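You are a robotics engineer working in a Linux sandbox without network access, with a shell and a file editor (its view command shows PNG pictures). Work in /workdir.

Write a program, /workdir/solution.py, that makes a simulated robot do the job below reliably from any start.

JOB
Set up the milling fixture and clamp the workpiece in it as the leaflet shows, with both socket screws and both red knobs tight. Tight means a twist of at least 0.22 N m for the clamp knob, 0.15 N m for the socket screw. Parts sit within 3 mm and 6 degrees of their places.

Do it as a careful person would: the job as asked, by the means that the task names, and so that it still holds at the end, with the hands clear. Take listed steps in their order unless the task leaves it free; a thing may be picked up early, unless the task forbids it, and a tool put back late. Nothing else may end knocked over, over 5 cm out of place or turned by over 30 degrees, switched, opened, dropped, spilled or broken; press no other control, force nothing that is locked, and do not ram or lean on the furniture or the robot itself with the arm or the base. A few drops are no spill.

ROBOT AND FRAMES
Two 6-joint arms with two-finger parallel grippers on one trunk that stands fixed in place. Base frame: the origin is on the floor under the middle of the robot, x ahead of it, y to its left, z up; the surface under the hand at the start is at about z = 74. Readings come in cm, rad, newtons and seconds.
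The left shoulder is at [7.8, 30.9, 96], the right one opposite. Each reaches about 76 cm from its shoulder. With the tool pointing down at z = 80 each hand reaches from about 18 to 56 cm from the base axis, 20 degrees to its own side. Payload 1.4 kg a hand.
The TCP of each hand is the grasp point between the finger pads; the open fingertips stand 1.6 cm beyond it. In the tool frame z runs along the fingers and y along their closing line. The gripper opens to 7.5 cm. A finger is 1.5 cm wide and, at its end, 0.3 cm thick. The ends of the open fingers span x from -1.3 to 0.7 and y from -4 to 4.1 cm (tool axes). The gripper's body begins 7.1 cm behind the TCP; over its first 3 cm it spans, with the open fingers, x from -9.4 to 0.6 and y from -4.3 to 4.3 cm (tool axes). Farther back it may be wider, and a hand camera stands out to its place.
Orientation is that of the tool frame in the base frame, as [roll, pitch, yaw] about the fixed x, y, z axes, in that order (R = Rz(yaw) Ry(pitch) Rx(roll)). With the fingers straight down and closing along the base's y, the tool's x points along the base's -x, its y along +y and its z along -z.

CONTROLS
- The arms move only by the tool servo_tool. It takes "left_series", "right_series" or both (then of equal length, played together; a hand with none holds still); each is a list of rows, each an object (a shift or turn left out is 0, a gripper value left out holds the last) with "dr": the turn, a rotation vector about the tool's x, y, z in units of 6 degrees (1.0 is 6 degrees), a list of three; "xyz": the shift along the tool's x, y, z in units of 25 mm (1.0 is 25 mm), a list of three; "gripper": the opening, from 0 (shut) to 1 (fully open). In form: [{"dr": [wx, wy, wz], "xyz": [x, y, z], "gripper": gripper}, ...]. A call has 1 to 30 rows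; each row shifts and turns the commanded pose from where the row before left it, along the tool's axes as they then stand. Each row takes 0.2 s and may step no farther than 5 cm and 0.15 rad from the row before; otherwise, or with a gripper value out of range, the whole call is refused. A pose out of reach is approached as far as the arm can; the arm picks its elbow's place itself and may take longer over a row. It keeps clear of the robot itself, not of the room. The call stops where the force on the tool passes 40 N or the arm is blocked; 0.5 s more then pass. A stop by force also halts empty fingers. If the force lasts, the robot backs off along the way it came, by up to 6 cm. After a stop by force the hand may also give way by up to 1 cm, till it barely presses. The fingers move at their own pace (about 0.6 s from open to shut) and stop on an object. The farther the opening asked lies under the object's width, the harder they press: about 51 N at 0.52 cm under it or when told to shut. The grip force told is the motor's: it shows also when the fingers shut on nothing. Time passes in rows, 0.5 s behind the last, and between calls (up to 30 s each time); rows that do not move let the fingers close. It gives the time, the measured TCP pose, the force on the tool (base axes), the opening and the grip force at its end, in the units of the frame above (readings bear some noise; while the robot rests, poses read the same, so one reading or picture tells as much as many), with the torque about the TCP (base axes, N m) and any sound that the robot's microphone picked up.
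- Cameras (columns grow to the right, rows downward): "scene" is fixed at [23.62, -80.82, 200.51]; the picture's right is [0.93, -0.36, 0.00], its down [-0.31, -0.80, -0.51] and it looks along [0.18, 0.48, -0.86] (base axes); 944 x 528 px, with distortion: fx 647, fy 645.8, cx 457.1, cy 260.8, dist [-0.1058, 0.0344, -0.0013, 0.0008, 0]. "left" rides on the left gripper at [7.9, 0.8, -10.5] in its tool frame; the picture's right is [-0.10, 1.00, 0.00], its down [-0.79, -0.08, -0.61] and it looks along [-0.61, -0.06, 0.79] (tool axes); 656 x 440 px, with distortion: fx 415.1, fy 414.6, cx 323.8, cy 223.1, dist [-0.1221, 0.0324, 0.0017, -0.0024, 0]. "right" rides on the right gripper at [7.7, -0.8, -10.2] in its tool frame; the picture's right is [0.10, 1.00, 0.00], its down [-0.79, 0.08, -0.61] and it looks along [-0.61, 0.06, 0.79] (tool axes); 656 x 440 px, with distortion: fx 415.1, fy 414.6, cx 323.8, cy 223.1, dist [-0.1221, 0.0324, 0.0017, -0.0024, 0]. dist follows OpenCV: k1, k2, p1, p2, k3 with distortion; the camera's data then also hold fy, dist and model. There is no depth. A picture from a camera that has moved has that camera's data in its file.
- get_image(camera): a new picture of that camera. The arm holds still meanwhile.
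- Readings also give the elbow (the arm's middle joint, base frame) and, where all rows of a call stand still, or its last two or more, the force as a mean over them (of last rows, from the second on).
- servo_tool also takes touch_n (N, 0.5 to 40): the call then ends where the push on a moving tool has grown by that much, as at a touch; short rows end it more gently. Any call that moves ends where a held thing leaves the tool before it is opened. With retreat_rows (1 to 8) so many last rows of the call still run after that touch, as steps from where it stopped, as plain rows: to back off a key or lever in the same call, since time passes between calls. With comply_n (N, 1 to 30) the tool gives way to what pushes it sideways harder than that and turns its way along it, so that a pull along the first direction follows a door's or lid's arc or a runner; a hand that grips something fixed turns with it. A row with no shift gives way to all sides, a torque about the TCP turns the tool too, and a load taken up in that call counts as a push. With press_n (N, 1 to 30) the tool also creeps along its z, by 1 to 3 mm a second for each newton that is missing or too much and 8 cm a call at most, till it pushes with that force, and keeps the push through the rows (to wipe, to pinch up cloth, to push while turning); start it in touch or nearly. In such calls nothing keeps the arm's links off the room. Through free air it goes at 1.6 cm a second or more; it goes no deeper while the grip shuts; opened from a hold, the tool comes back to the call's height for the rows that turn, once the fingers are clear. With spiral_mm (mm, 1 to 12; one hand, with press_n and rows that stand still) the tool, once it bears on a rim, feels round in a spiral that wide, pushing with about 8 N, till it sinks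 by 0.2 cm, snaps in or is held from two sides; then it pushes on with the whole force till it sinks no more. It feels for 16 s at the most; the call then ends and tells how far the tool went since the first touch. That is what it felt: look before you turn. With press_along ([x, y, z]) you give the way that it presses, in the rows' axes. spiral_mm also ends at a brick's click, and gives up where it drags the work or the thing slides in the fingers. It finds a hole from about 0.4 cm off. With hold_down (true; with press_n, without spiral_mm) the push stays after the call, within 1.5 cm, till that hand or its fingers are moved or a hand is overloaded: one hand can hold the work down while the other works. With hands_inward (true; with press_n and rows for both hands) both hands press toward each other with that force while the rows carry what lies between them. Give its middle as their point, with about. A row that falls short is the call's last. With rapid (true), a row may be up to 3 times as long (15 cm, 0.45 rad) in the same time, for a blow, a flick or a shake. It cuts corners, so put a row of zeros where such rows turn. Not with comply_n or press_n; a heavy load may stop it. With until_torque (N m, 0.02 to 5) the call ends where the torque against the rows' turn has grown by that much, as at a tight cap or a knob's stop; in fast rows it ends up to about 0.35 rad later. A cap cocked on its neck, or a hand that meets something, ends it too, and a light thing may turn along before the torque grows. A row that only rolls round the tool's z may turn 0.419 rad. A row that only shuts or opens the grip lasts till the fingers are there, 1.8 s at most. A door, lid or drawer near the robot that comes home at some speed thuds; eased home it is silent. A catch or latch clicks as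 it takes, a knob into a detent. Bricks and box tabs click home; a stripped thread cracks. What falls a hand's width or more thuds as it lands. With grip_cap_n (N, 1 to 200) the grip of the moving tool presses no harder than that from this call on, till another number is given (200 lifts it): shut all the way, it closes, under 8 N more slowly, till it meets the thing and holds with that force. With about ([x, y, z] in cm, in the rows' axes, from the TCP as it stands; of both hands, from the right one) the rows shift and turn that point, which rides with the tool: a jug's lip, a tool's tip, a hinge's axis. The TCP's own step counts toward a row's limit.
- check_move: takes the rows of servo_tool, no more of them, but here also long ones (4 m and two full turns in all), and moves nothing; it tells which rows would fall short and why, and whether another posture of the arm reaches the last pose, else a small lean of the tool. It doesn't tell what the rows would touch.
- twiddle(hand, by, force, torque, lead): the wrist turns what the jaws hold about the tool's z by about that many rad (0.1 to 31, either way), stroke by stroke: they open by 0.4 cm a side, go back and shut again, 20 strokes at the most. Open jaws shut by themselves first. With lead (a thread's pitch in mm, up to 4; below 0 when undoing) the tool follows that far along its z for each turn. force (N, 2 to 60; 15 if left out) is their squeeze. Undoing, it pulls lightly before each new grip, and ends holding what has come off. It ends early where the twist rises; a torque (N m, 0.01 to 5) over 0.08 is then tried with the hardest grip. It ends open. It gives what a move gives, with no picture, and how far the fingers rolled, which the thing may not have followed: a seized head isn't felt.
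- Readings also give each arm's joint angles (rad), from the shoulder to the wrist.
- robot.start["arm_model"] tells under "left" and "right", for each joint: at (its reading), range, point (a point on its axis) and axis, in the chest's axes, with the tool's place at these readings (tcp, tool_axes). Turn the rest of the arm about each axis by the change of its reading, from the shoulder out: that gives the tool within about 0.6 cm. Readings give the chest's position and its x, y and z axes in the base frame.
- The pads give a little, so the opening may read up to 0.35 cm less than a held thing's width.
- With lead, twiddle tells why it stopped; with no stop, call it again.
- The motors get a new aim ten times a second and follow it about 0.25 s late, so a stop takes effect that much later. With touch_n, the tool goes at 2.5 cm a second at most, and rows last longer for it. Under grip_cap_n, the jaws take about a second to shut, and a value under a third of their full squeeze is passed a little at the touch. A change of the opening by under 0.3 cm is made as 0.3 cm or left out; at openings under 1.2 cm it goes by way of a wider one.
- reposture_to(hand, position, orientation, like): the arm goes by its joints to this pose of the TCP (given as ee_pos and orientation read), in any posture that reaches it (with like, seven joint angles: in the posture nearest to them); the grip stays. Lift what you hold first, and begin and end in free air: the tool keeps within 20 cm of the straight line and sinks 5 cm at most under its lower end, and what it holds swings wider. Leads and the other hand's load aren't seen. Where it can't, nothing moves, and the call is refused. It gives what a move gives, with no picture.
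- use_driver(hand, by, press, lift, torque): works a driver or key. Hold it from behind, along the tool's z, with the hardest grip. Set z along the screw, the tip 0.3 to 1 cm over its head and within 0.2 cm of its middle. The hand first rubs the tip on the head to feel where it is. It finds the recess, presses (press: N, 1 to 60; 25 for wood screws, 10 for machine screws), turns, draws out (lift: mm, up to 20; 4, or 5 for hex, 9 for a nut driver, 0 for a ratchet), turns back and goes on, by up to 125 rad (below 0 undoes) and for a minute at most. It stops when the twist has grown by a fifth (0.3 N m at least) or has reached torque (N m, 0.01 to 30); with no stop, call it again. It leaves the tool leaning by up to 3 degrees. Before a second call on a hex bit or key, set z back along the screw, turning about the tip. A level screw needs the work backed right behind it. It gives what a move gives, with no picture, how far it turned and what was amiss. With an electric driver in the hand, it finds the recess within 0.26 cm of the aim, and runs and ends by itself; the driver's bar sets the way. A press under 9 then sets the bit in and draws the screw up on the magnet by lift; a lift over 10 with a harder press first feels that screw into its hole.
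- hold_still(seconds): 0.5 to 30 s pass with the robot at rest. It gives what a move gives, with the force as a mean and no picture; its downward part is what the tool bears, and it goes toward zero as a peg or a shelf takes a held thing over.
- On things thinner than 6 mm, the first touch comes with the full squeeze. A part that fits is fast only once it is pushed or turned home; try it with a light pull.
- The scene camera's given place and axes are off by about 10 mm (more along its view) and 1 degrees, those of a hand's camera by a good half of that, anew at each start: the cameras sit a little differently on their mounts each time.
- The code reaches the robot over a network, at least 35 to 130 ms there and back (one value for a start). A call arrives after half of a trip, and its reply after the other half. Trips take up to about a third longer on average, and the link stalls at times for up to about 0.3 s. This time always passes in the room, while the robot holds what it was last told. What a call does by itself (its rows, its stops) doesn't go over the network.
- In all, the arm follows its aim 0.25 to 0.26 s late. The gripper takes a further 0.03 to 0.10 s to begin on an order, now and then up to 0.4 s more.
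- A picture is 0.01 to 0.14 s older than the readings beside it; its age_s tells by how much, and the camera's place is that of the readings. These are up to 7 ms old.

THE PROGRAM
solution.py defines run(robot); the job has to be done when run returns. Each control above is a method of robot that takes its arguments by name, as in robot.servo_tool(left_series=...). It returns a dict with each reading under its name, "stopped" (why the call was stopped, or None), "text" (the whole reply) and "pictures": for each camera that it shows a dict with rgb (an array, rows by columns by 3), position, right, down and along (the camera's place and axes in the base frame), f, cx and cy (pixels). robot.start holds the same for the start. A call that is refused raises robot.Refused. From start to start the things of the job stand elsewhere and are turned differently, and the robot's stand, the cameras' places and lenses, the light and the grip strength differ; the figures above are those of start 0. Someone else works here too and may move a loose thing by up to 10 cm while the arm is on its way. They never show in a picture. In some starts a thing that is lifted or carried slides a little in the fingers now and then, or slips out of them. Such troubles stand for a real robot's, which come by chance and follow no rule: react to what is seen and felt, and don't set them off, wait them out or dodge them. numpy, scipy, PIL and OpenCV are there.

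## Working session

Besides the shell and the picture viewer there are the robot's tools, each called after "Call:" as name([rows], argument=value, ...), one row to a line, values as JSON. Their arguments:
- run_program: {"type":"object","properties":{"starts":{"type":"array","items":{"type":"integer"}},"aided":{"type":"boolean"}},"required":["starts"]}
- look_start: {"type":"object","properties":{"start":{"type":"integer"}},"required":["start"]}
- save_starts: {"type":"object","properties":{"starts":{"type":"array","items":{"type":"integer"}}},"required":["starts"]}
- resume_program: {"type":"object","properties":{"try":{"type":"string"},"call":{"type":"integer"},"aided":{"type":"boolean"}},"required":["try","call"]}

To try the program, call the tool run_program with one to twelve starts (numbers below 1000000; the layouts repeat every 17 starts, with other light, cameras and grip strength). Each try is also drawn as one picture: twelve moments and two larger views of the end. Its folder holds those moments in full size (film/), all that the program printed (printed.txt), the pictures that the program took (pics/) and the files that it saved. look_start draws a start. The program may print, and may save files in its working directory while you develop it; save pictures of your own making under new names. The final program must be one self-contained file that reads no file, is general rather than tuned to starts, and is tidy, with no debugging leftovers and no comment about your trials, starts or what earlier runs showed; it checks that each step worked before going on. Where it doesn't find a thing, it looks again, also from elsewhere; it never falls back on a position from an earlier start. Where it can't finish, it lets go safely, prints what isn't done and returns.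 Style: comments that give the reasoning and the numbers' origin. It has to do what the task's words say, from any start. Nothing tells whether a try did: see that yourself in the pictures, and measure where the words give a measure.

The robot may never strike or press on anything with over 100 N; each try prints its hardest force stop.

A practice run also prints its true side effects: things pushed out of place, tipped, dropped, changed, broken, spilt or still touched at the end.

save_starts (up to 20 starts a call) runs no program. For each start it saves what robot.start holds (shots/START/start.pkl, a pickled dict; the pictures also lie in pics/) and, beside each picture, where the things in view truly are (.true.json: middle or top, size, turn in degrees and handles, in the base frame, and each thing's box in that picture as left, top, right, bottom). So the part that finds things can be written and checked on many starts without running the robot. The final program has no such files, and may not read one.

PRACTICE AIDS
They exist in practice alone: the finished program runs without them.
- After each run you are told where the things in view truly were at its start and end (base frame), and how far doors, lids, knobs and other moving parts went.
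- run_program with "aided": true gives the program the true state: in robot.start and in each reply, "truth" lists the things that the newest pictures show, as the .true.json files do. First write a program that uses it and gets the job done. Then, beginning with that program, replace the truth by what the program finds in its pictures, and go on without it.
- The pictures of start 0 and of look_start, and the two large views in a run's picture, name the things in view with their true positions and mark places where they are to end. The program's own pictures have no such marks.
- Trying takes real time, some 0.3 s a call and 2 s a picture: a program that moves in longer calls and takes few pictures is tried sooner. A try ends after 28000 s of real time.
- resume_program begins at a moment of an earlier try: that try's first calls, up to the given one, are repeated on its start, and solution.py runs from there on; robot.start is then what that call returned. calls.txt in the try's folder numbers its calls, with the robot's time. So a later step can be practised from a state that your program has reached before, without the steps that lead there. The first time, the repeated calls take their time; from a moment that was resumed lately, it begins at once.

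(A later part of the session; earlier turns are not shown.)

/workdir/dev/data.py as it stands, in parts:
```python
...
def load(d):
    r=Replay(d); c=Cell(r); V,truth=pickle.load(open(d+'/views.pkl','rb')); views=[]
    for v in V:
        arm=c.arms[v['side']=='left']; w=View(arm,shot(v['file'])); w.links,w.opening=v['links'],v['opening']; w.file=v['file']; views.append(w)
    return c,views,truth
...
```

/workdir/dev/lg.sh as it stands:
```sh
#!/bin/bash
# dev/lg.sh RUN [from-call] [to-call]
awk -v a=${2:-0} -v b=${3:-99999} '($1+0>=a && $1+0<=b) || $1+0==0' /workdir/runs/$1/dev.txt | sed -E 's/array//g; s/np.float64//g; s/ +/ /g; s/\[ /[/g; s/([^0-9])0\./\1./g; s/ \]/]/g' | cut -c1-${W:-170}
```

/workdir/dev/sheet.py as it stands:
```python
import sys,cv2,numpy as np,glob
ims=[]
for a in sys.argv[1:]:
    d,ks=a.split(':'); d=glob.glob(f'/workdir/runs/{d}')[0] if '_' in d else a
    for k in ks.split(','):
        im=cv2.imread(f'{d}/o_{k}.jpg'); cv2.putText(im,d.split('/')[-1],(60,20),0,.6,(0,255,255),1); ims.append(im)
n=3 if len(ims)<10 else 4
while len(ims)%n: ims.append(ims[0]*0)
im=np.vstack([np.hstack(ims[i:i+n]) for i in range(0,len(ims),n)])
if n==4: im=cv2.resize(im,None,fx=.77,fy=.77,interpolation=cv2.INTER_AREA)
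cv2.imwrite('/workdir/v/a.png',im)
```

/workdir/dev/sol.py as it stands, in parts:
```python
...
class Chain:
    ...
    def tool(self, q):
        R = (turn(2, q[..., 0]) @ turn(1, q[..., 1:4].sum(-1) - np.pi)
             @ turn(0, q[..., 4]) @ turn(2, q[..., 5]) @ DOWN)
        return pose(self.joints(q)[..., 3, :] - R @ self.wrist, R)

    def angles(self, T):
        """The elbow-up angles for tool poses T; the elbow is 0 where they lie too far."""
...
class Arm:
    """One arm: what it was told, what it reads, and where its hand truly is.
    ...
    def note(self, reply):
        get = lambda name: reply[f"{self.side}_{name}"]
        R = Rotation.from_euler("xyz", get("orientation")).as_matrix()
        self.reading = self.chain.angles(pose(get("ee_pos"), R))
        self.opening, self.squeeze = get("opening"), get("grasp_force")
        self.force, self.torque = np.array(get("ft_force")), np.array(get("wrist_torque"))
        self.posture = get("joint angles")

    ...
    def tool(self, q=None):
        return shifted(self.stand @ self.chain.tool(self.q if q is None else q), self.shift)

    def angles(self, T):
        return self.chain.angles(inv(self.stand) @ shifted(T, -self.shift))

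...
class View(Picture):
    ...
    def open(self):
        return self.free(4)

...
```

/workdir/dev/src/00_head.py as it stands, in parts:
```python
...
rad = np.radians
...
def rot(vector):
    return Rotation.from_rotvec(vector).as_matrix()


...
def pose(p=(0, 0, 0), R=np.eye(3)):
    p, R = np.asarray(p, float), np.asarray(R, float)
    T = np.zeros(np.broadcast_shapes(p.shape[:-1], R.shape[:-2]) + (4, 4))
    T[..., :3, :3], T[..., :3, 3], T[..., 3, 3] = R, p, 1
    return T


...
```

Call:
run_program(starts=[4,13,11], aided=true)

```text
start 4: the program ran to its end; ended at 3367 s after 2023 calls; force stops 1, the hardest at 48 N; side effects: key block was pushed out of place; fixture ball is still touched; picture: runs/026_start4/film.png
truly, at the start (base frame, cm): rest button middle [61.3, 13.2, 75.2], turned 100.0 degrees; shoulder pin middle [33.3, 5.3, 75.9], turned 175.0 degrees; shoulder pin middle [52.3, 21.8, 75.9], turned -83.0 degrees; heel post middle [29.3, 5.6, 76.1], turned 91.0 degrees; heel post middle [24.0, 4.1, 76.1], turned -130.0 degrees; tooling ball middle [26.4, 0.5, 76.1], turned 107.0 degrees; aluminum workpiece middle [51.4, 12.2, 74.9], turned -47.0 degrees; strap clamp middle [26.7, -8.2, 74.6], turned -78.0 degrees; thick washer middle [58.9, -23.0, 74.4], turned -52.0 degrees; strap clamp middle [37.0, -62.4, 74.6], turned 28.0 degrees; thick washer middle [42.5, -39.0, 74.4], turned 105.0 degrees; setting block middle [44.0, -29.3, 74.8], turned 10.0 degrees; clamp knob middle [30.2, -47.4, 75.2], turned 160.0 degrees; clamp knob middle [27.7, -23.8, 75.2], turned 19.0 degrees; socket screw middle [46.0, -53.1, 74.5], turned -29.0 degrees; socket screw middle [32.9, -28.4, 74.5], turned -140.0 degrees
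truly, at the end (base frame, cm): heel post middle [41.7, 0.8, 76.9], turned 107.0 degrees; heel post middle [41.7, -20.8, 76.9], turned -160.0 degrees; aluminum workpiece middle [41.7, -10.0, 78.1], turned -90.0 degrees; strap clamp middle [41.7, -17.9, 79.6], turned -91.0 degrees; thick washer middle [41.7, -17.7, 80.6], turned -43.0 degrees; strap clamp middle [41.7, -2.0, 79.6], turned 90.0 degrees; thick washer middle [41.7, -2.2, 80.6], turned 119.0 degrees; setting block middle [49.6, -5.0, 76.8], turned 133.0 degrees; clamp knob middle [41.7, -2.2, 82.2], turned 156.0 degrees; clamp knob middle [41.7, -17.8, 82.2], turned 40.0 degrees; socket screw middle [48.3, -3.6, 77.4], turned -158.0 degrees; socket screw middle [51.0, -6.3, 76.9], turned -54.0 degrees
SKIP no socket screw is found
SKIP the tooling ball is out of reach

start 13: the program ran to its end; ended at 312 s after 170 calls; force stops 0; side effects: none; picture: runs/026_start13/film.png
truly, at the start (base frame, cm): rest button middle [43.4, 16.3, 75.2], turned 148.0 degrees; rest button middle [25.1, 14.8, 75.2], turned 128.0 degrees; shoulder pin middle [35.9, 40.1, 75.9], turned -1.0 degrees; shoulder pin middle [33.3, 12.4, 75.9], turned 75.0 degrees; heel post middle [51.5, 2.0, 76.1], turned -6.0 degrees; heel post middle [27.8, -7.0, 76.1], turned 19.0 degrees; tooling ball middle [27.2, 25.4, 76.1], turned -2.0 degrees; aluminum workpiece middle [47.4, 28.1, 74.9], turned -148.0 degrees; strap clamp middle [35.0, -53.5, 74.6], turned -72.0 degrees; thick washer middle [38.4, -26.9, 74.4], turned 156.0 degrees; strap clamp middle [26.9, 3.9, 74.6], turned 60.0 degrees; thick washer middle [34.4, -22.1, 74.4], turned -20.0 degrees; setting block middle [55.5, -20.4, 74.8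], turned -101.0 degrees; clamp knob middle [41.4, -43.9, 75.2], turned -177.0 degrees; clamp knob middle [34.5, -43.8, 75.2], turned 28.0 degrees; socket screw middle [28.4, -20.7, 74.5], turned 170.0 degrees
truly, at the end (base frame, cm): rest button middle [43.4, 16.3, 75.2], turned 148.0 degrees; rest button middle [25.1, 14.8, 75.2], turned 128.0 degrees; shoulder pin middle [35.9, 40.1, 75.9], turned -1.0 degrees; shoulder pin middle [33.3, 12.4, 75.9], turned 75.0 degrees; heel post middle [51.5, 2.0, 76.1], turned -6.0 degrees; heel post middle [27.8, -7.0, 76.1], turned 19.0 degrees; tooling ball middle [27.2, 25.4, 76.1], turned -2.0 degrees; aluminum workpiece middle [47.4, 28.1, 74.9], turned -148.0 degrees; thick washer middle [38.4, -26.9, 74.4], turned 156.0 degrees; strap clamp middle [26.9, 3.9, 74.6], turned 60.0 degrees; thick washer middle [34.4, -22.1, 74.4], turned -20.0 degrees; setting block middle [48.1, -0.4, 76.8], turned -90.0 degrees; clamp knob middle [41.4, -43.9, 75.2], turned -177.0 degrees; clamp knob middle [34.5, -43.8, 75.2], turned 28.0 degrees; socket screw middle [28.4, -20.7, 74.5], turned 170.0 degrees; socket screw middle [61.9, -22.8, 74.5], turned -27.0 degrees
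Trouble('the setting block is out of reach')

start 11: the program ran to its end; ended at 362 s after 209 calls; force stops 0; side effects: none; picture: runs/026_start11/film.png
truly, at the start (base frame, cm): rest button middle [52.2, 49.7, 75.2], turned -152.0 degrees; rest button middle [29.8, 37.1, 75.2], turned 149.0 degrees; shoulder pin middle [46.2, 27.9, 76.7], turned -120.0 degrees; shoulder pin middle [47.9, 54.4, 75.9], turned 139.0 degrees; heel post middle [32.7, 7.2, 76.1], turned -118.0 degrees; heel post middle [55.7, 41.0, 76.1], turned -139.0 degrees; tooling ball middle [34.1, 11.7, 76.1], turned 87.0 degrees; aluminum workpiece middle [54.9, 31.5, 74.9], turned 93.0 degrees; strap clamp middle [37.4, -42.7, 74.6], turned -67.0 degrees; thick washer middle [36.5, -29.4, 74.4], turned 83.0 degrees; strap clamp middle [33.0, -2.1, 74.6], turned 0.0 degrees; thick washer middle [33.2, -33.9, 74.4], turned -126.0 degrees; setting block middle [61.5, 10.5, 74.8], turned 37.0 degrees; clamp knob middle [41.3, -14.5, 75.2], turned -65.0 degrees; clamp knob middle [47.8, -35.3, 75.2], turned 16.0 degrees; socket screw middle [64.8, -13.9, 74.5], turned -86.0 degrees
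truly, at the end (base frame, cm): rest button middle [52.2, 49.7, 75.2], turned -152.0 degrees; rest button middle [29.8, 37.1, 75.2], turned 149.0 degrees; shoulder pin middle [46.2, 27.9, 76.7], turned -120.0 degrees; shoulder pin middle [47.9, 54.4, 75.9], turned 139.0 degrees; heel post middle [32.7, 7.2, 76.1], turned -118.0 degrees; heel post middle [55.7, 41.0, 76.1], turned -139.0 degrees; tooling ball middle [34.1, 11.7, 76.1], turned 87.0 degrees; aluminum workpiece middle [54.9, 31.5, 74.9], turned 93.0 degrees; strap clamp middle [37.4, -42.7, 74.6], turned -67.0 degrees; strap clamp middle [33.0, -2.1, 74.6], turned 0.0 degrees; setting block middle [53.6, 9.8, 76.8], turned -90.0 degrees; clamp knob middle [41.3, -14.5, 75.2], turned -65.0 degrees; clamp knob middle [47.8, -35.3, 75.2], turned 16.0 degrees; socket screw middle [59.5, 2.3, 74.5], turned -141.0 degrees; milling fixture leaflet middle [81.7, 14.1, 87.3], turned -86.0 degrees; plug block middle [41.5, 32.8, 75.0], turned -96.0 degrees
Trouble('the setting block is out of reach')
```

```bash
cd /workdir && for s in 13 11; do W=150 dev/lg.sh 026_start$s | grep -v '^ *File\|^ *~\|== ck' | tail -22 | head -17; done; W=150 dev/lg.sh 026_start4 0 520| grep -v '== ck\|poise' | head -70
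```

```text
 128 215 survey [('p knob', .8, ([-.3, -39.1, -.8])), ('p knob', .8, ([-7.2, -38.9, -.8])), ('l post', .73, ([-13.9, -2. , .1])), (' block', .73, ([13
 134 260 take setting block right cost 1.4 r0 lean 23 q [.84 .84 .56] off [.01 -.09 .17] ERR[-.02 -.05 .17] y-101 t0 #1
 142 272 grip miss [-.11 . -.12] opening 5.92
 147 281 hand .89 [-.13 .14 -1.04] reg 81 .46 [.04 -. -.11] at [.02 -.19 .85] ERR[.22 .02 -.05] y-90 t1 #2
 155 291 poise 8 [-.06 -.03] [.2 .3 .2] .96
 156 294 probe [-.02 -.05 -.07] [-1.8 -1. 2.8]
 158 295 hand .72 [.1 -.14 .4] reg 0 .00 [.04 -. -.11] at ERR[.04 -.03 .05] y-90 t1 #3
 164 304 check .71 [-.26 -.03] -.18 ERR[-.06 -.03 .] y-90 t0 #4
 167 308 check .76 [-.26 -.01] -.01 ERR[-.06 -.01 .] y-90 t0 #5
 170 312 check .74 [-.26 -.01] -.06 ERR[-.06 -.01 .] y-90 t0 #6
 170 312 Traceback (most recent call last):
 try: f()
 c=DEV['cell']=Job(robot); c.look_around(); c.work(); checkpoint(c,'end'); c.stand_clear()
 self.fill(seat)
 move = self.next_move(seat)
 raise Trouble(f"the {seat.shape.name} is out of reach")
<run_path>.Trouble: the setting block is out of reach
 137 221 survey [('p knob', .79, ([1.4, -40.4, -.8])), ('p knob', .79, ([-5.3, -19.6, -.8])), (' block', .71, ([14.8, 5.4, -1.2])), ('l post', .7, ([-
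 142 260 take setting block left cost 2.2 r0 lean 29 q [.83 .83 .44] off [.32 -.24 .18] ERR[.31 -.29 .18] y37 t0 #1
 158 287 grip miss [-1.05 .24 -1.13] opening .00
 165 296 take setting block left cost 4.4 r0 lean 37 q [.76 .44 .4] off [-2.72 -.78 -.07] ERR[.2 -.36 .11] y28 t0 #2
 170 305 take setting block left cost 2.2 r0 lean 30 q [.79 .78 .43] off [-.06 .41 -.18] ERR[.14 .05 -.07] y28 t0 #3
 180 320 grip miss [.08 .06 .12] opening 2.31
 185 332 hand .89 [. -.16 -.03] reg 146 .57 [.1 -.02 -.03] at [.33 .18 1.76] ERR[.02 -.03 .06] y-90 t1 #4
 193 342 poise 8 [.06 .] [-.2 -.2 .] .43
 194 343 probe [.16 -.04 .24] [-.4 .1 5.8]
 195 345 down [.15 -.05 .22] [. .5 6.5]
 197 346 hand .86 [-. . .04] reg 0 .00 [.1 -.02 -.03] at ERR[-.06 -.1 .15] y-90 t1 #5
 203 355 check .76 [.28 .2] .09 ERR[-.02 . .] y-90 t0 #6
 206 358 check .71 [.31 .2] .20 ERR[.01 -. .] y-90 t0 #7
 209 362 check .71 [.25 .21] .16 ERR[-.05 .01 .] y-90 t0 #8
 209 362 Traceback (most recent call last):
 try: f()
 c=DEV['cell']=Job(robot); c.look_around(); c.work(); checkpoint(c,'end'); c.stand_clear()
 134 213 survey [('p knob', .8, ([-11.5, -37.5, -.8])), ('p knob', .78, ([-14.1, -13.7, -.8])), (' block', .77, ([2.3, -19.4, -1.2])), ('l post', .74,
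 140 257 take setting block right cost 1.4 r0 lean 12 q [.82 .82 .48] off [.04 -.04 .07] ERR[-.01 -.14 .07] y10 t0 #1
 146 266 grip miss [-.07 .04 -.03] opening 2.31
 151 275 hand .95 [-.02 -.07 -.08] reg 128 .72 [-.06 -.04 -.05] at [-.3 .04 1.21] ERR[. .05 .01] y90 t0 #2
 156 282 probe [.04 .01 .06] [-1.2 -.2 4.1]
 158 283 hand .93 [-. .01 -.1] reg 0 .00 [-.06 -.04 -.05] at ERR[.01 .05 .07] y90 t0 #3
 164 291 check .65 [. .01] -.50 ERR[. .01 .] y90 t0 #4
 169 301 take socket screw right cost 3.7 r0 lean 33 q [.76 .76 .33] off [-.18 -.04 .19] ERR[-.1 -.2 .29] y-29 t81 #5
 174 309 grip miss [.02 -.12 .02] opening 1.16
 179 320 hand .77 [-.13 .01 -1.23] reg 193 .78 [-.11 .08 .11] at [-.18 -.03 1.15] ERR[. .02 .25] y-91 t0 #6
 183 326 probe [-.05 -.05 -.43] [-.8 -.7 1.1]
 184 328 down [-.02 -.12 -.38] [-1.1 -.4 .7]
 186 329 hand 1.00 [-.14 -.04 -2.91] reg 0 .00 [-.11 .08 .11] at ERR[.06 -.07 .19] y-91 t1 #7
 191 335 check .55 [.03 .02] .00 ERR[.03 .02 -.] y-92 t0 #8
 191 335 sweep socket screw right 228 lean 6
 210 366 pull .02 [-1.5 .5 -9.8]
 219 382 take socket screw right cost 5.9 r0 lean 38 q [.77 .77 .42] off [.03 .01 .09] ERR[-.11 -.02 .19] y-140 t81 #9
 225 391 grip miss [-.07 .03 -.01] opening 1.18
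 230 402 hand .76 [.02 -.08 -.33] reg 146 .58 [-.06 .07 -.07] at [-.5 .01 .98] ERR[.02 .11 -.02] y-105 t2 #10
 241 414 hand .78 [.02 -.03 .29] reg 142 .61 [-.07 .07 -.07] at [.42 .12 1.3] ERR[-.02 .02 -.] y-105 t1 #11
 246 422 probe [-.23 -.06 -.6] [.1 -.9 1.1]
 247 423 down [-.38 -.16 -.4] [-.1 1.4 .1]
 249 425 hand .65 [. -.01 -.08] reg 0 .00 [-.07 .07 -.07] at ERR[.04 .01 -.02] y-104 t1 #12
 254 430 check .04318108 [.33 .66] .00 ERR[-2.47 -.54 .5] y-50 t0 #13
 257 434 check .036853585 [.51 -.42] .00 ERR[.51 -4.02 -.] y-148 t0 #14
 260 438 check .0380267 [-.69 -.43] .00 ERR[-3.49 -1.63 .5] y-50 t0 #15
 273 457 survey []
 402 643 survey [(' screw', .44, ([-18.1, 31.3, -.5]))]
 407 660 take socket screw left cost 21.8 r1 lean 0 q [.3 .29 .29] off [.59 -.26 -.12] ERR[-24.15 24.59 -2.02] y-148 t0 #16
 417 677 survey []
```

```bash
cd /workdir && python3 dev/sheet.py 026_start4:10,11,12,13 026_start13:2,3 026_start11:1,2,5; python3 - <<'E'
import pickle,numpy as np
st,log=pickle.load(open('runs/026_start4/log.pkl','rb'))
n=0
for name,k,y in log:
    if isinstance(y,str): continue
    n+=1
    if 240<=n<=254 and 't' in y:
        print(n,name,len(k.get('right_series',[])),y['t'],y['right_ee_pos'],y['right_ft_force'],y['right_opening'],[(t['centre'],t['yaw']) for t in y.get('truth',[]) if 'setting' in t['name']])
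E
```

```text
240 hold_still 0 414.3 [47.9, -8.02, 82.19] [1.5, 0.8, 0.2] 1.18 [([48.3, -5.5, 76.8], 90.0)]
242 servo_tool 3 415.6 [47.89, -7.9, 82.25] [0.9, 0.1, 0.4] 1.18 [([48.3, -5.5, 76.8], 90.0)]
243 servo_tool 3 416.8 [48.18, -8.02, 82.28] [1.1, 0.4, 0.3] 1.18 [([48.3, -5.5, 76.8], 90.0)]
244 servo_tool 3 417.9 [47.82, -8.0, 82.17] [-0.1, -0.1, -0.6] 1.18 [([48.3, -5.5, 76.8], 90.0)]
245 servo_tool 3 419.1 [47.98, -7.92, 82.26] [0.6, 0.6, -0.5] 1.18 [([48.3, -5.5, 76.8], 90.0)]
246 servo_tool 10 421.6 [47.34, -8.18, 80.27] [0.1, -0.9, 1.1] 1.18 [([48.2, -5.5, 76.8], 88.0)]
247 servo_tool 5 423.1 [47.2, -8.26, 79.58] [-0.1, 1.4, 0.1] 1.18 [([48.1, -5.5, 76.8], 86.0)]
248 hold_still 0 424.6 [47.21, -8.27, 79.57] [0.0, 1.3, 1.6] 1.18 [([48.1, -5.5, 76.8], 86.0)]
250 servo_tool 3 425.9 [47.23, -8.28, 79.61] [-1.5, 0.5, -0.4] 1.18 [([48.1, -5.5, 76.8], 86.0)]
251 servo_tool 1 426.8 [47.23, -8.28, 79.62] [0.7, 0.4, 0.1] 3.47 [([49.7, -4.9, 76.8], 138.0)]
252 servo_tool 6 428.6 [47.25, -8.51, 82.47] [-0.3, 0.2, -1.6] 3.47 [([49.7, -4.9, 76.8], 138.0)]
253 hold_still 0 430.0 [47.19, -8.53, 82.44] [0.2, 0.1, -1.3] 3.47 [([49.7, -4.9, 76.8], 138.0)]
```

View /workdir/v/a.png

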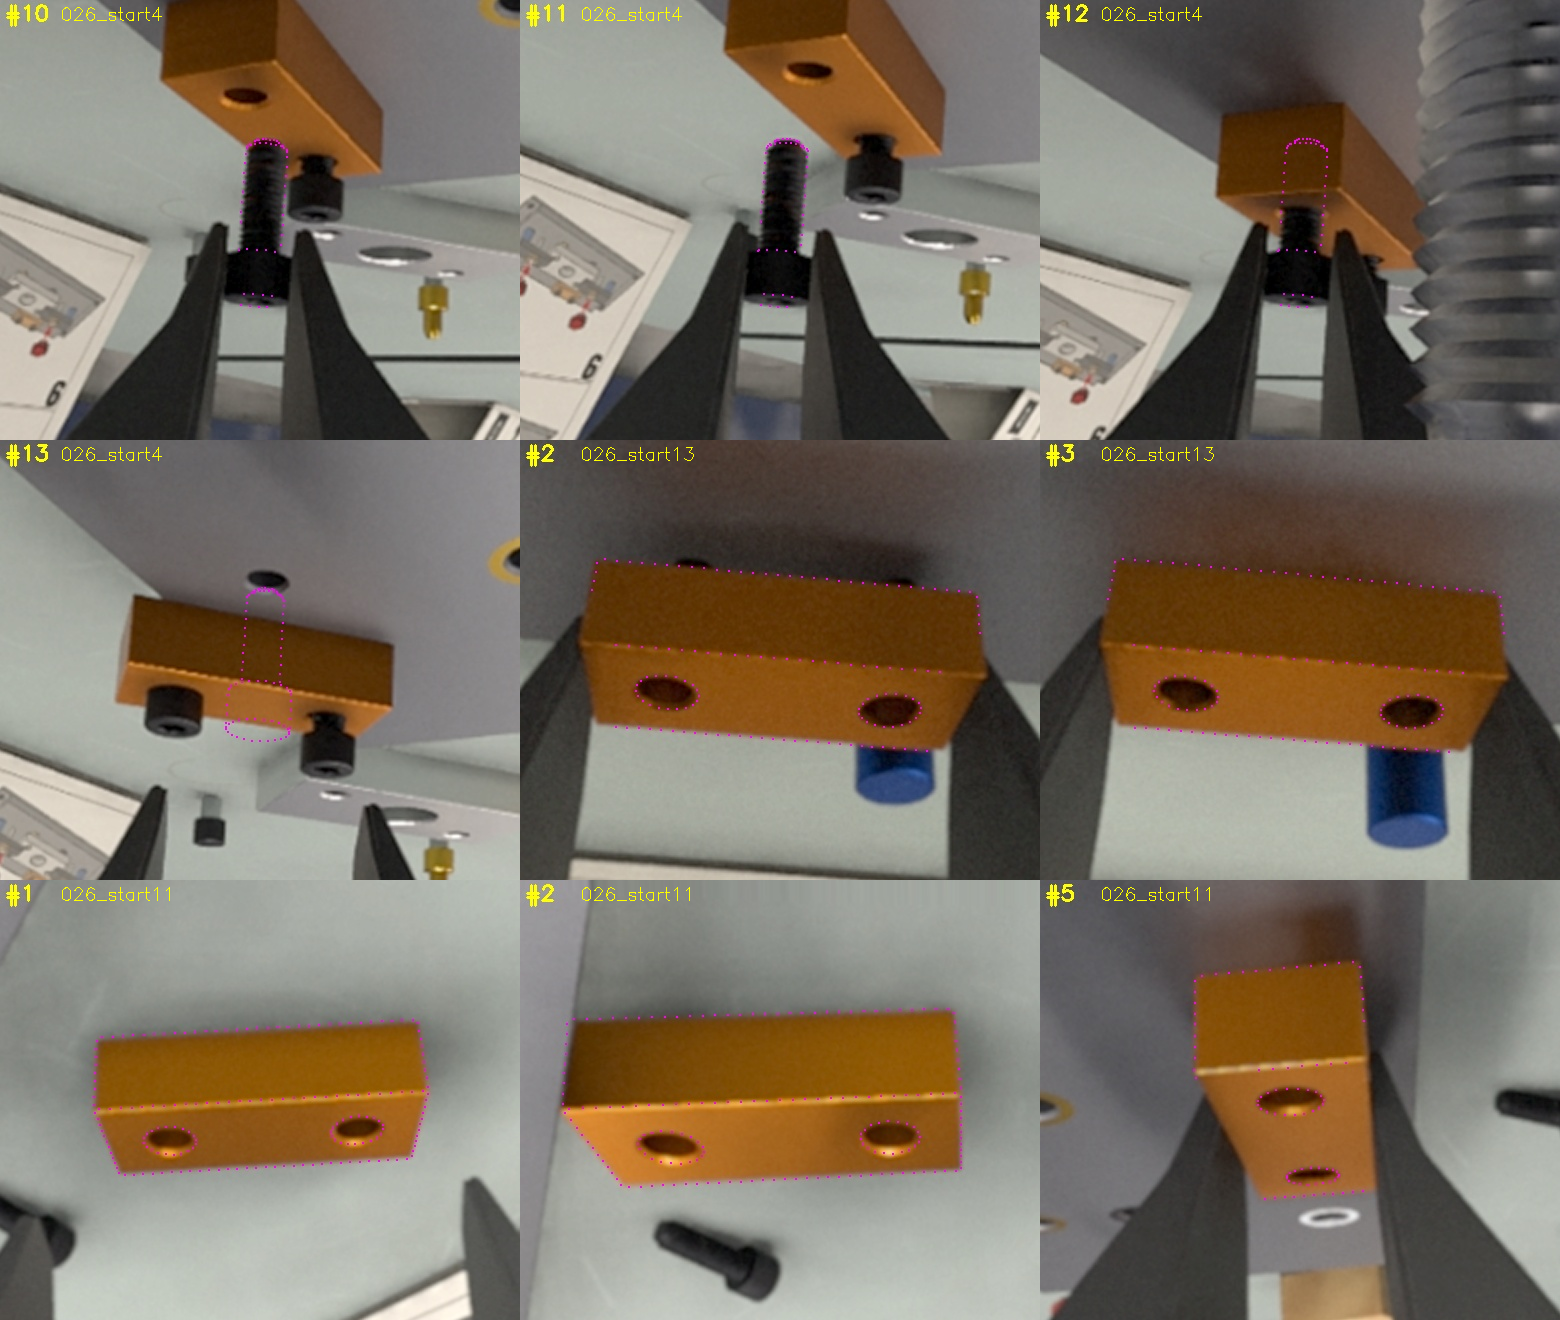

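```bash
cd /workdir && cat > dev/calls.py <<'E'
import pickle,sys,numpy as np
run,a,b=sys.argv[1],int(sys.argv[2]),int(sys.argv[3]); key=sys.argv[4] if len(sys.argv)>4 else None
st,log=pickle.load(open(f'/workdir/runs/{run}/log.pkl','rb'))
total=len(open(f'/workdir/runs/{run}/calls.txt').read().strip().split('\n')); n=total-sum(not isinstance(x[2],str) for x in log); side='right'
for name,k,y in log:
    if isinstance(y,str): continue
    n+=1; side='left' if 'left_series' in k or k.get('hand')=='left' else 'right' if 'right_series' in k or k.get('hand')=='right' else side
    if a<=n<=b and 't' in y:
        print(n,name[:5],side[0],len(k.get(side+'_series',[])),y[side+'_ee_pos'],y[side+'_ft_force'],y[side+'_opening'],*[(t['centre'],t['yaw'],t['tilt']) for t in y.get('truth',[]) if key and key in t['name']], (y['stopped'] or '')[:40])
E
python3 dev/calls.py 026_start11 143 158 setting; W=130 dev/lg.sh 026_start4 520 9999| grep -v '== ck\|poise\|probe\|down\|hand \|grip miss' | cut -c1-130 | head -100
```

```text
143 servo l 6 [60.11, 12.0, 75.93] [1.8, -0.2, 1.6] 7.5 ([61.2, 10.3, 74.8], 39.0, 0) 
144 servo l 9 [60.11, 11.92, 75.63] [0.0, 0.0, 4.9] 7.5 ([61.2, 10.3, 74.8], 39.0, 0) 
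145 servo l 10 [60.75, 11.39, 77.77] [-0.3, 0.3, 0.8] 7.5 ([61.2, 10.3, 74.8], 39.0, 0) 
146 servo l 7 [61.28, 11.19, 75.98] [-0.7, 0.2, -0.6] 7.5 ([61.2, 10.3, 74.8], 39.0, 0) 
147 servo l 3 [62.52, 10.87, 76.98] [0.8, -1.3, 0.0] 7.5 ([61.2, 10.3, 74.8], 39.0, 0) 
148 servo l 3 [61.57, 11.17, 76.21] [-0.1, -0.7, -0.2] 7.5 ([61.2, 10.3, 74.8], 39.0, 0) 
149 servo l 3 [64.28, 10.33, 79.96] [-1.1, 0.8, 3.9] 7.5 ([61.3, 10.2, 74.8], 40.0, 0) 
150 servo l 3 [64.96, 10.18, 81.74] [-0.7, 1.0, 4.4] 7.5 ([61.3, 10.2, 74.8], 40.0, 0) 
151 servo l 4 [62.7, 10.82, 76.37] [4.1, -0.2, 6.2] 7.5 ([61.3, 10.2, 74.8], 40.0, 0) 
152 servo l 3 [63.03, 10.76, 76.99] [2.0, 0.4, 4.5] 7.5 ([61.2, 10.2, 74.8], 40.0, 0) 
153 servo l 3 [63.05, 10.75, 77.02] [3.0, -1.0, 3.5] 7.5 ([61.2, 10.2, 74.8], 40.0, 0) 
154 servo l 3 [61.88, 11.08, 76.9] [2.3, -0.8, 2.4] 7.5 ([60.5, 10.2, 74.8], 30.0, 0) 
155 servo l 8 [61.98, 11.06, 76.88] [-0.3, 0.9, 9.1] 7.5 ([60.5, 10.2, 74.8], 30.0, 0) 
156 servo l 9 [62.02, 11.04, 76.92] [-0.9, 1.9, 7.9] 7.5 ([60.5, 10.2, 74.8], 30.0, 0) 
157 servo l 9 [61.98, 11.04, 76.91] [-0.8, 1.2, 6.5] 7.5 ([60.5, 10.2, 74.8], 30.0, 0) 
158 servo l 1 [61.84, 10.59, 76.89] [-2.1, 0.8, 6.6] 0.0 ([62.1, 11.0, 74.8], 31.0, 0) 
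 540 853 survey []
 666 1038 survey []
 666 1038 SKIP no socket screw is found
 671 1055 take shoulder pin left cost 2.8 r0 lean 30 q [.68 .68 .38] off [.31 -.04 -.17] ERR[-.13 -.1 -.12] y-83 t0 #17
 679 1068 STOPPED stopped in row 7 (left hand): the held thing left the tool; the commanded pose is now the measured one
 679 1068 TROUBLE the shoulder pin slipped out of the fingers
 694 1088 survey [('er pin', .41, ([13.5, 32.7, -1.2]))]
 700 1109 take shoulder pin right cost 2.8 r0 lean 18 q [.66 .66 .4] off [.2 .28 .12] ERR[-.04 .01 .17] y175 t0 #18
 736 1156 check .50 [-.03 -.01] .00 ERR[-.03 -.01 .05] y158 t0 #22
 742 1182 take shoulder pin left cost 15.1 r1 lean 5 q [.56 .56 .33] off [.26 -.16 -.19] ERR[-.14 -.11 -.19] y-71 t90 #23
 757 1207 laid [-.13 .05 .09 . .01 .]
 768 1233 take shoulder pin right cost 7.1 r0 lean 41 q [.64 .62 .16] off [-.05 -.2 .07] ERR[-.07 -.15 .07] y-180 t90 #25
 808 1287 check .58 [.03 .02] .00 ERR[.03 .02 .05] y-109 t0 #29
 813 1301 take rest button right cost 2.8 r0 lean 24 q [.78 .78 .43] off [.34 .2 .02] ERR[.2 .18 .02] y17 t0 #30
 865 1374 check .50 [-.05 .] .00 ERR[-.05 . .] y-58 t0 #36
 871 1392 take rest button left cost 3.0 r0 lean 30 q [.67 .67 .59] off [.14 -.16 -.22] ERR[.05 -.17 -.22] y100 t0 #37
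 921 1463 check .49 [-.03 -.01] .00 ERR[-.03 -.01 .] y100 t0 #43
 929 1485 take tooling ball right cost 2.8 r0 lean 24 q [.08 .06 .01] off [-.57 4.32 .] ERR[13.71 5.57 61.29] y116 t90 #44
 951 1525 survey []
1080 1706 survey [('g ball', .43, ([28.9, -17.9, .1])), ('g ball', .41, ([36. , -17.6, .1])), (' screw', .4, ([-14. , -15.2, -1.4]
1087 1739 take tooling ball right cost 10.0 r0 lean 46 q [. . .] off [-.57 1.54 .] ERR[58.12 -25.68 61.29] y116 t90 #45
1100 1758 survey []
1230 1947 survey [('g ball', .47, ([7.6, -13.9, -1.2])), ('g ball', .46, ([7.3, 25.3, -1.2])), ('g ball', .42, ([6.9, 25.7, -1.2])
1236 1979 take tooling ball right cost 22.1 r1 lean 8 q [.49 .38 .26] off [.4 1.19 .12] ERR[37.75 -22.06 60.12] y116 t90 #46
1236 1979 SKIP the tooling ball is out of reach
1242 1995 take heel post right cost 1.5 r0 lean 24 q [.07 .03 .02] off [-1.7 -3.9 -1.3] ERR[3.45 -2.47 -1.3] y-130 t0 #47
1263 2030 survey [('l post', .63, ([-12.5, 15.8, .1]))]
1267 2046 STOPPED stopped in row 3 (right hand): the force on the tool passed its limit at 48 N (the readings are from after the s
1269 2047 take heel post right cost 1.5 r0 lean 42 q [.56 .56 .34] off [.14 -. .09] ERR[. .15 .09] y91 t0 #48
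1296 2087 check .67 [.01 -.07] .00 ERR[.01 -.07 -.] y106 t0 #52
1301 2096 take heel post right cost 1.6 r0 lean 30 q [.82 .82 .52] off [.07 .21 .03] ERR[-.13 .26 .03] y-130 t0 #53
1328 2134 check .55 [.01 -.07] .00 ERR[.01 -.07 -.] y-160 t0 #57
1334 2152 take workpiece left cost 1.4 r0 lean 24 q [.61 .61] off [.24 .18 -.22] ERR[-.02 .14 -.22] y-47 t0 #58
1375 2206 check .66 [-.03 .01] -.02 ERR[-.03 .01 .] y-90 t0 #62
1382 2225 take strap clamp right cost 1.7 r0 lean 12 q [.76 .76 .73] off [-.18 .04 .34] ERR[-.12 -.15 .34] y28 t0 #63
1414 2273 check .71 [.01 .05] .31 ERR[.01 .15 .] y90 t0 #67
1419 2281 take strap clamp right cost 1.6 r0 lean 0 q [.74 .74 .65] off [.08 .04 .19] ERR[.04 .12 .19] y-80 t0 #68
1442 2315 check .52 [-.01 .12] -.52 ERR[-.02 .12 .] y-90 t0 #71
1447 2325 take washer right cost 4.2 r0 lean 18 q [.83 .83] off [.15 .04 .04] ERR[.11 -.03 .04] y105 t0 #72
1473 2367 check .67 [.08 .04] .00 ERR[.08 .04 .] y120 t0 #75
1478 2376 take washer right cost 4.3 r0 lean 25 q [.04 .04] off [.33 .84 .] ERR[2.77 -18.02 -.] y3 t0 #76
1491 2396 survey []
1617 2569 survey [('washer', .75, ([14.8, 5.7, -1.6]))]
1624 2591 take washer right cost 4.3 r0 lean 23 q [.68 .68] off [.05 .01 .03] ERR[.18 -.06 .03] y3 t0 #77
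1655 2634 check .57 [.09 .04] .00 ERR[.09 -.06 .] y-43 t0 #80
1660 2643 take clamp knob right cost 1.3 r0 lean 18 q [.73 .73 .44] off [-.01 -.06 .24] ERR[-.05 -.11 .24] y160 t0 #81
1682 2676 check .73 [.08 .17] .00 ERR[.08 .17 .02] y-180 t0 #85
1682 2676 sweep clamp knob right 228 lean 6
1693 2697 pull .03 [-1.5 1.1 -9.5]
1696 2705 stroke .5 o 3.50 [. .03]
1712 2739 stroke 1.1 o 3.51 [.02 .04]
1724 2768 stroke 1.7 o 3.50 [.03 .]
1738 2799 stroke 2.4 o 3.47 [-. .01]
1751 2829 stroke 3.0 o 3.44 [-.01 -.01]
1763 2858 stroke 3.6 o 3.46 [.03 .01]
1776 2888 stroke 4.3 o 3.49 [-.01 .01]
1790 2921 stroke 4.9 o 3.49 [.02 .03]
1812 2960 stroke 5.5 o 3.50 [-.01 .01 .02 -.02 -.01 -.04 -.02 -.02 . .03]
1830 2991 stroke 5.9 o 3.50 [-. -.02 -.03 .04 .18 .37]
1838 3004 take clamp knob right cost 1.4 r0 lean 25 q [.81 .81 .53] off [.07 -.05 .11] ERR[-.05 .08 .11] y19 t0 #86
1871 3049 check .88 [.05 .06] .00 ERR[.05 .06 .02] y61 t0 #90
1871 3049 sweep clamp knob right 228 lean 6
1882 3067 pull .01 [.1 -.2 -11.8]
1885 3076 stroke .5 o 3.44 [.01 -.05]
1897 3104 stroke 1.1 o 3.44 [. -.]
1909 3133 stroke 1.7 o 3.49 [-. .02]
1922 3164 stroke 2.4 o 3.50 [-.02 .01]
1936 3195 stroke 3.0 o 3.50 [-. -.01]
1951 3227 stroke 3.6 o 3.51 [-.02 .04]
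1963 3256 stroke 4.3 o 3.51 [-.01 -.04]
1978 3289 stroke 4.9 o 3.51 [-.03 .01]
2002 3328 stroke 5.5 o 3.49 [-.02 .02 -.03 -. -. -.01 .01 .03 .05 -.02]
2019 3358 stroke 5.9 o 3.46 [.01 .02 -.01 .04 .16 .39]
```

```bash
cd /workdir && W=900 dev/lg.sh 026_start4 0 135 | head -2; W=400 dev/lg.sh 026_start4 1060 1240 | grep survey; python3 dev/calls.py 026_start4 1263 1269; python3 - <<'E'
import pickle,numpy as np
st,log=pickle.load(open('runs/026_start4/log.pkl','rb'))
n=0; last={}
for name,k,y in log:
    if isinstance(y,str): continue
    n+=1
    for t in y.get('truth',[]):
        nm=t['name']
        if nm in('key block','yellow hex key','tooling ball','plug block') or (nm=='thick washer' and t['centre'][0]>50):
            if nm not in last or np.abs(np.array(last[nm])-t['centre']).max()>.4: print(n,nm,t['centre'],t['yaw'],t['tilt']); last[nm]=t['centre']
E
```

```text
 134 213 survey [('p knob', .8, ([-11.5, -37.5, -.8])), ('p knob', .78, ([-14.1, -13.7, -.8])), (' block', .77, ([2.3, -19.4, -1.2])), ('l post', .74, ([-12.6, 15.5, .1])), (' block', .72, ([-7. , 29.6, -1.])), ('l post', .7, ([-17.9, 14.2, .1])), (' clamp', .69, ([-4.6, -52.6, -1.4])), ('kpiece', .68, ([9.4, 22.2, -1.1])), (' block', .67, ([16.3, -27.1, -.5])), ('button', .67, ([19.5, 23.2, -.8])), (' screw', .67, ([4.4, -43.3, -1.4])), ('ex key', .66, ([16.5, -32.4, 3.5])), ('washer', .66, ([17.1, -13.1, -1.6])), ('button', .61, ([-17.8, 31.3, -.8])), ('washer', .61, ([.8, -29.1, -1.6])), (' screw', .58, ([-8.9, -18.4, -1.4])), (' clamp', .58, ([-15.1, 1.7, -1.4])), ('er pin', .56, ([10.2, 31.7, -.1])), ('er pin', .54, ([-8.6, 15. , -.1])), ('g ball', .42, ([-15.5, 10.5, .1]))]
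 134 213 == ck 134 setting block
1080 1706 survey [('g ball', .43, ([28.9, -17.9, .1])), ('g ball', .41, ([36. , -17.6, .1])), (' screw', .4, ([-14. , -15.2, -1.4])), ('g ball', .38, ([8.2, -10.1, .8])), ('g ball', .38, ([8.2, -6.7, .8])), ('g ball', .38, ([8.1, -11.6, .8])), ('g ball', .34, ([8.2, -4.8, .8]))]
1100 1758 survey []
1230 1947 survey [('g ball', .47, ([7.6, -13.9, -1.2])), ('g ball', .46, ([7.3, 25.3, -1.2])), ('g ball', .42, ([6.9, 25.7, -1.2])), ('g ball', .4, ([-2.3, -14.1, -1.2])), ('g ball', .39, ([10. , -6.3, -1.2])), ('g ball', .38, ([10.2, -2. , -1.2])), ('g ball', .37, ([-4.8, 9.7, .8])), ('g ball', .36, ([9.3, -12.2, -.6])), ('g ball', .35, ([22.8, 22. , .1]))]
1264 servo r 1 [47.24, -58.65, 87.12] [-0.8, 1.4, -1.4] 3.05 
1265 servo l 18 [17.44, 55.1, 101.04] [-0.5, -0.7, -1.0] 7.5 
1266 servo r 30 [28.86, -0.67, 76.63] [4.3, -4.6, 6.8] 3.01 
1267 servo r 25 [28.95, -0.78, 76.66] [-0.8, -3.3, 5.2] 3.02 stopped in row 3 (right hand): the force
1268 hold_ r 0 [28.98, -0.79, 76.68] [-0.9, -2.0, 2.8] 3.04 
1 tooling ball [26.4, 0.5, 76.1] 107.0 0
1 thick washer [58.9, -23.0, 74.4] -52.0 0
140 key block [58.3, -37.3, 75.5] -90.0 0
284 yellow hex key [58.3, -42.3, 79.5] 0.0 0
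293 plug block [35.0, 20.0, 75.0] -90.0 0
927 tooling ball [11.7, -0.7, 14.8] 109.0 98
1266 thick washer [56.4, -4.2, 74.4] 3.0 0
1620 key block [60.1, -25.7, 75.5] -86.0 0
1634 thick washer [56.5, -4.3, 77.7] 3.0 1
1635 yellow hex key [60.4, -30.8, 79.5] -100.0 0
```

View /workdir/runs/026_start4/film.png

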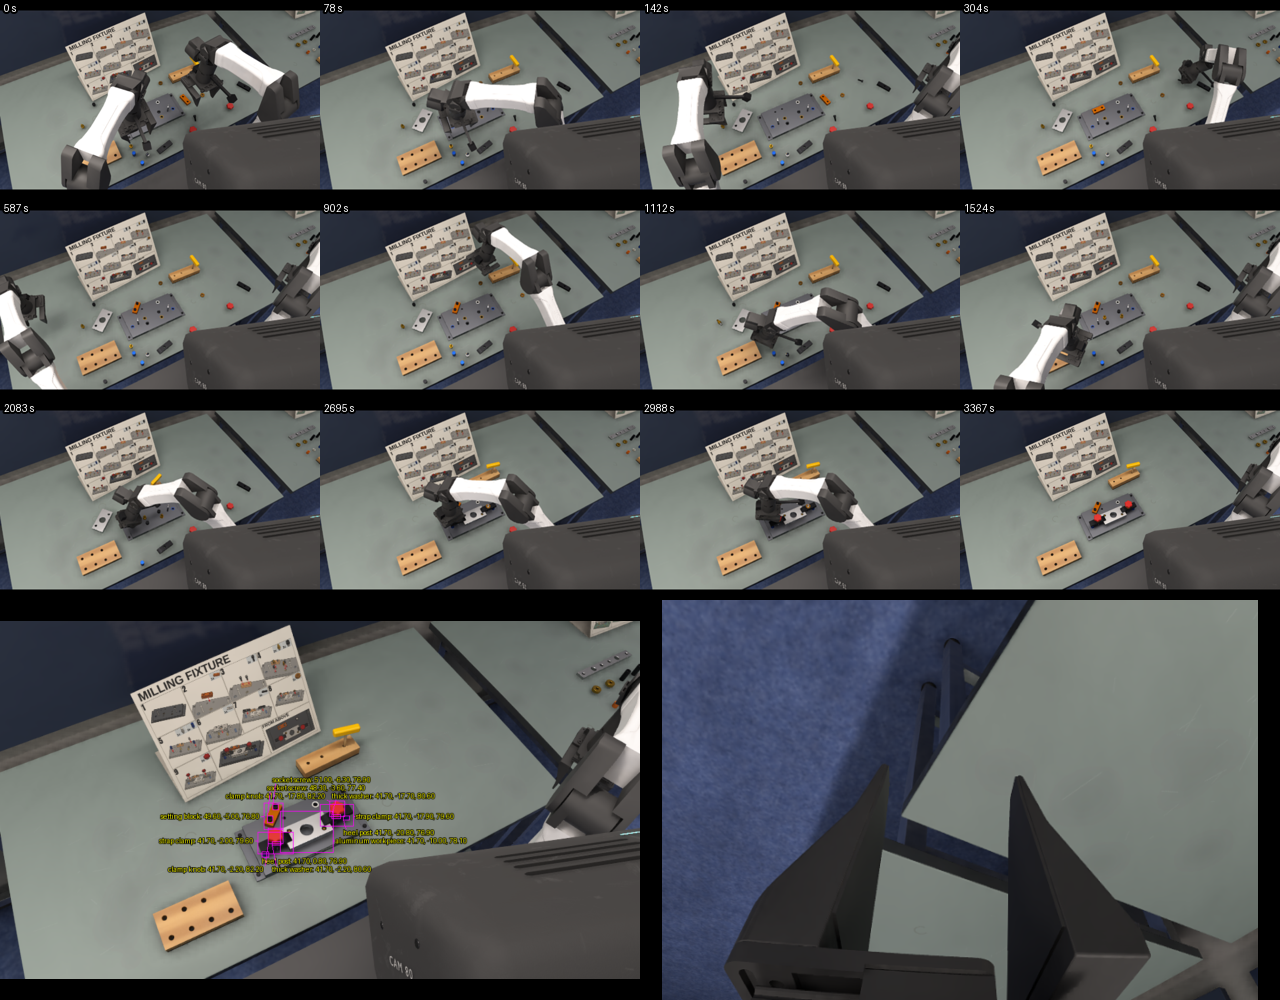

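```bash
cd /workdir && cat > dev/t7.py <<'E'
from data import *
import sys
run,a,b=sys.argv[1],int(sys.argv[2]),int(sys.argv[3])
st,log=pickle.load(open(f'/workdir/runs/{run}/log.pkl','rb'))
class R: start=st
arms={s:Arm(R,s) for s in ('left','right')}
cmd={s:arms[s].chain.tool(arms[s].aim) for s in arms}
n=0
for name,k,y in log:
    if isinstance(y,str):
        if a<=n<=b: print('   ',name,y[:200])
        continue
    n+=1
    if name=='reposture_to': s=k['hand']; cmd[s]=pose(k['position'],Rotation.from_euler('xyz',k['orientation']).as_matrix())
    elif name=='servo_tool':
        s='left' if 'left_series' in k else 'right'
        for r in k[s+'_series']: cmd[s]=cmd[s]@pose(np.array(r.get('xyz',[0,0,0]))*2.5,rot(np.array(r.get('dr',[0,0,0]))*rad(6)))
    else: continue
    arms[s].note(y); ch=arms[s].chain
    if y['stopped'] or 'commanded pose' in y['text']: cmd[s]=ch.tool(arms[s].reading)
    lead=ch.angles(cmd[s])-arms[s].reading
    extra=[l for l in y['text'].split('\n') if not l.startswith(('t:','left_','right_','chest','right joints','left joints'))]
    if a<=n<=b and (len(sys.argv)<5 or abs(lead).max()>.09 or extra): print(n,name[:5],s[0],arms[s].reading.round(2),(lead*1000).round().astype(int),np.array(y[s+'_joint angles'])[3],' '.join(extra)[:200])
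E
python3 dev/t7.py 026_start11 139 152; python3 dev/t7.py 026_start4 250 1270 x | head -30
```

```text
139 servo l [-0.27  1.29  0.27  1.21 -0.32 -0.53] [-6  4 13  0 21 20] 0.504 
140 servo l [-0.27  1.3   0.3   1.16 -0.32 -0.52] [ -5  24  23 -28  18  12] 0.534 
143 servo l [-0.26  1.4   0.21  1.23 -0.34 -0.59] [  6  91 -83  93 -23 -18] 0.429 
144 servo l [-0.26  1.5   0.    1.34 -0.36 -0.59] [  4  -6 125  -9 -16  -6] 0.29 
145 servo l [-0.27  1.44  0.05  1.31 -0.34 -0.59] [ -6 -31  71 -41  18 -10] 0.304 
146 servo l [-0.27  1.41  0.18  1.19 -0.35 -0.59] [ -6 -37   5 -32   9  -8] 0.428 
147 servo l [-0.27  1.43  0.11  1.19 -0.34 -0.59] [ -6 -35  84 -56  19 -10] 0.328 
148 servo l [-0.27  1.43  0.13  1.21 -0.34 -0.59] [ -6 -12  -6  26  21  -8] 0.356 
149 servo l [-0.27  1.44  0.    1.2  -0.35 -0.59] [ -6 -23 141 -51  11  -8] 0.274 
150 servo l [-0.27  1.37  0.09  1.14 -0.34 -0.59] [ -5  -2 102 -25  20  -9] 0.271 
151 servo l [-0.27  1.42  0.15  1.14 -0.35 -0.59] [-6 14 54 49 11 -6] 0.387 
152 servo l [-0.27  1.41  0.17  1.13 -0.35 -0.59] [-6 21 12 84 21 -9] 0.398 
679 servo l [-0.24  0.62  1.51  0.5   0.27  0.45] [0 0 0 0 0 0] 1.754 stopped in row 7 (left hand): the held thing left the tool; the commanded pose is now the measured one
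927 servo r [0.92 0.48 1.76 0.75 0.38 1.06] [ 10 -10   5   0  19   4] 1.995 heard: thud
1030 servo r [ 0.21  1.03  0.43  1.47 -0.01  0.06] [ 18  35 -92  72  15  13] 0.681 
1054 servo r [-0.22 -0.36  2.16  1.31 -0.12  0.19] [ 208  373 -265   46   94 -591] 2.396 right hand out of reach, approached as far as the arm can: row 3 (row 3: the arm would meet the robot's body; short by 1.7 cm and 0.052 rad)
1057 servo r [-0.02 -0.05  1.93  1.32 -0.12 -0.04] [  31  388 -402  169  112 -400] 2.173 
1060 servo r [-0.42  0.19  1.62  1.19 -0.06 -0.06] [  18  208 -180   97    6 -405] 1.862 
1063 servo r [ 0.24  0.21  1.55  1.18 -0.11 -0.91] [-125  482 -658  306   31 -275] 1.794 
1066 servo r [-0.31  0.54  1.07  1.4  -0.05 -1.11] [ -68  303 -357  213   36 -324] 1.312 
1069 servo r [-0.31  0.53  1.16  1.06 -0.04 -1.27] [ -76  214 -259  131  -67 -303] 1.398 
1072 servo r [-0.5   0.72  0.73  1.33 -0.16 -1.65] [ -83  204 -184  207  -84 -307] 0.972 
1075 servo r [ 0.23  0.22  1.47  1.4  -0.07 -1.44] [-125  462 -645  270   93 -232] 1.707 
1078 servo r [-0.64  0.27  1.43  1.09 -0.03 -1.17] [   9   93  -28   58 -109 -352] 1.672 
1081 servo r [-0.65  0.27  1.42  1.08 -0.03 -1.16] [   9   92  -22   68 -112 -354] 1.667 
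1082 servo r [0.1  0.76 1.14 0.64 0.4  0.51] [-147  516 -804  291  -50 -208] 1.381 
1083 servo r [0.13 0.77 1.14 0.56 0.42 0.6 ] [-152  539 -845  315  -62 -223] 1.381 
1084 servo r [0.17 0.7  1.29 0.49 0.44 0.66] [-161  473 -728  294  -90 -252] 1.529 
1085 servo r [0.12 0.81 1.17 0.5  0.41 0.59] [-161  517 -830  361  -90 -251] 1.408 
1088 servo r [0.12 0.81 1.16 0.51 0.41 0.59] [-161  517 -828  360  -89 -248] 1.407 
1089 servo r [0.17 0.27 1.47 1.03 0.1  0.95] [-137  427 -604  244  -35 -244] 1.707 
1092 servo r [-0.01  0.58  1.11  1.2   0.14 -0.35] [-127  497 -737  337   29 -285] 1.353 
1095 servo r [ 0.15  0.34  1.28  1.22 -0.16 -0.55] [-133  534 -816  420   -5 -269] 1.52 
1098 servo r [ 0.17  0.48  1.36  1.04 -0.23 -1.06] [-136  554 -851  434   10 -271] 1.599 
1101 servo r [ 0.17  0.48  1.36  1.04 -0.23 -1.07] [-137  553 -849  434   10 -266] 1.599 
1102 servo r [ 0.07  0.59  1.31  1.03 -0.13 -1.37] [-128  468 -704  392   54 -278] 1.557 
1105 servo r [ 0.06  0.13  1.62  1.11 -0.19 -1.37] [ -80  392 -493  267  -14 -313] 1.861 
1108 servo r [ 0.94  0.17  1.71  1.23 -0.12 -1.85] [-318  573 -862  354  137  -68] 1.951 
1111 servo r [ 0.21  0.32  1.57  0.88  0.   -0.73] [-132  452 -629  245   11 -236] 1.81 
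1114 servo r [ 0.42  0.33  1.49  1.13 -0.01 -0.54] [-183  567 -855  389   58 -181] 1.733 
1117 servo r [-0.1   0.32  1.3   1.07  0.01 -0.11] [ -90  375 -471  231  -50 -277] 1.539 
1120 servo r [0.29 0.37 1.33 1.21 0.09 0.06] [-165  532 -796  345   67 -208] 1.574 
```

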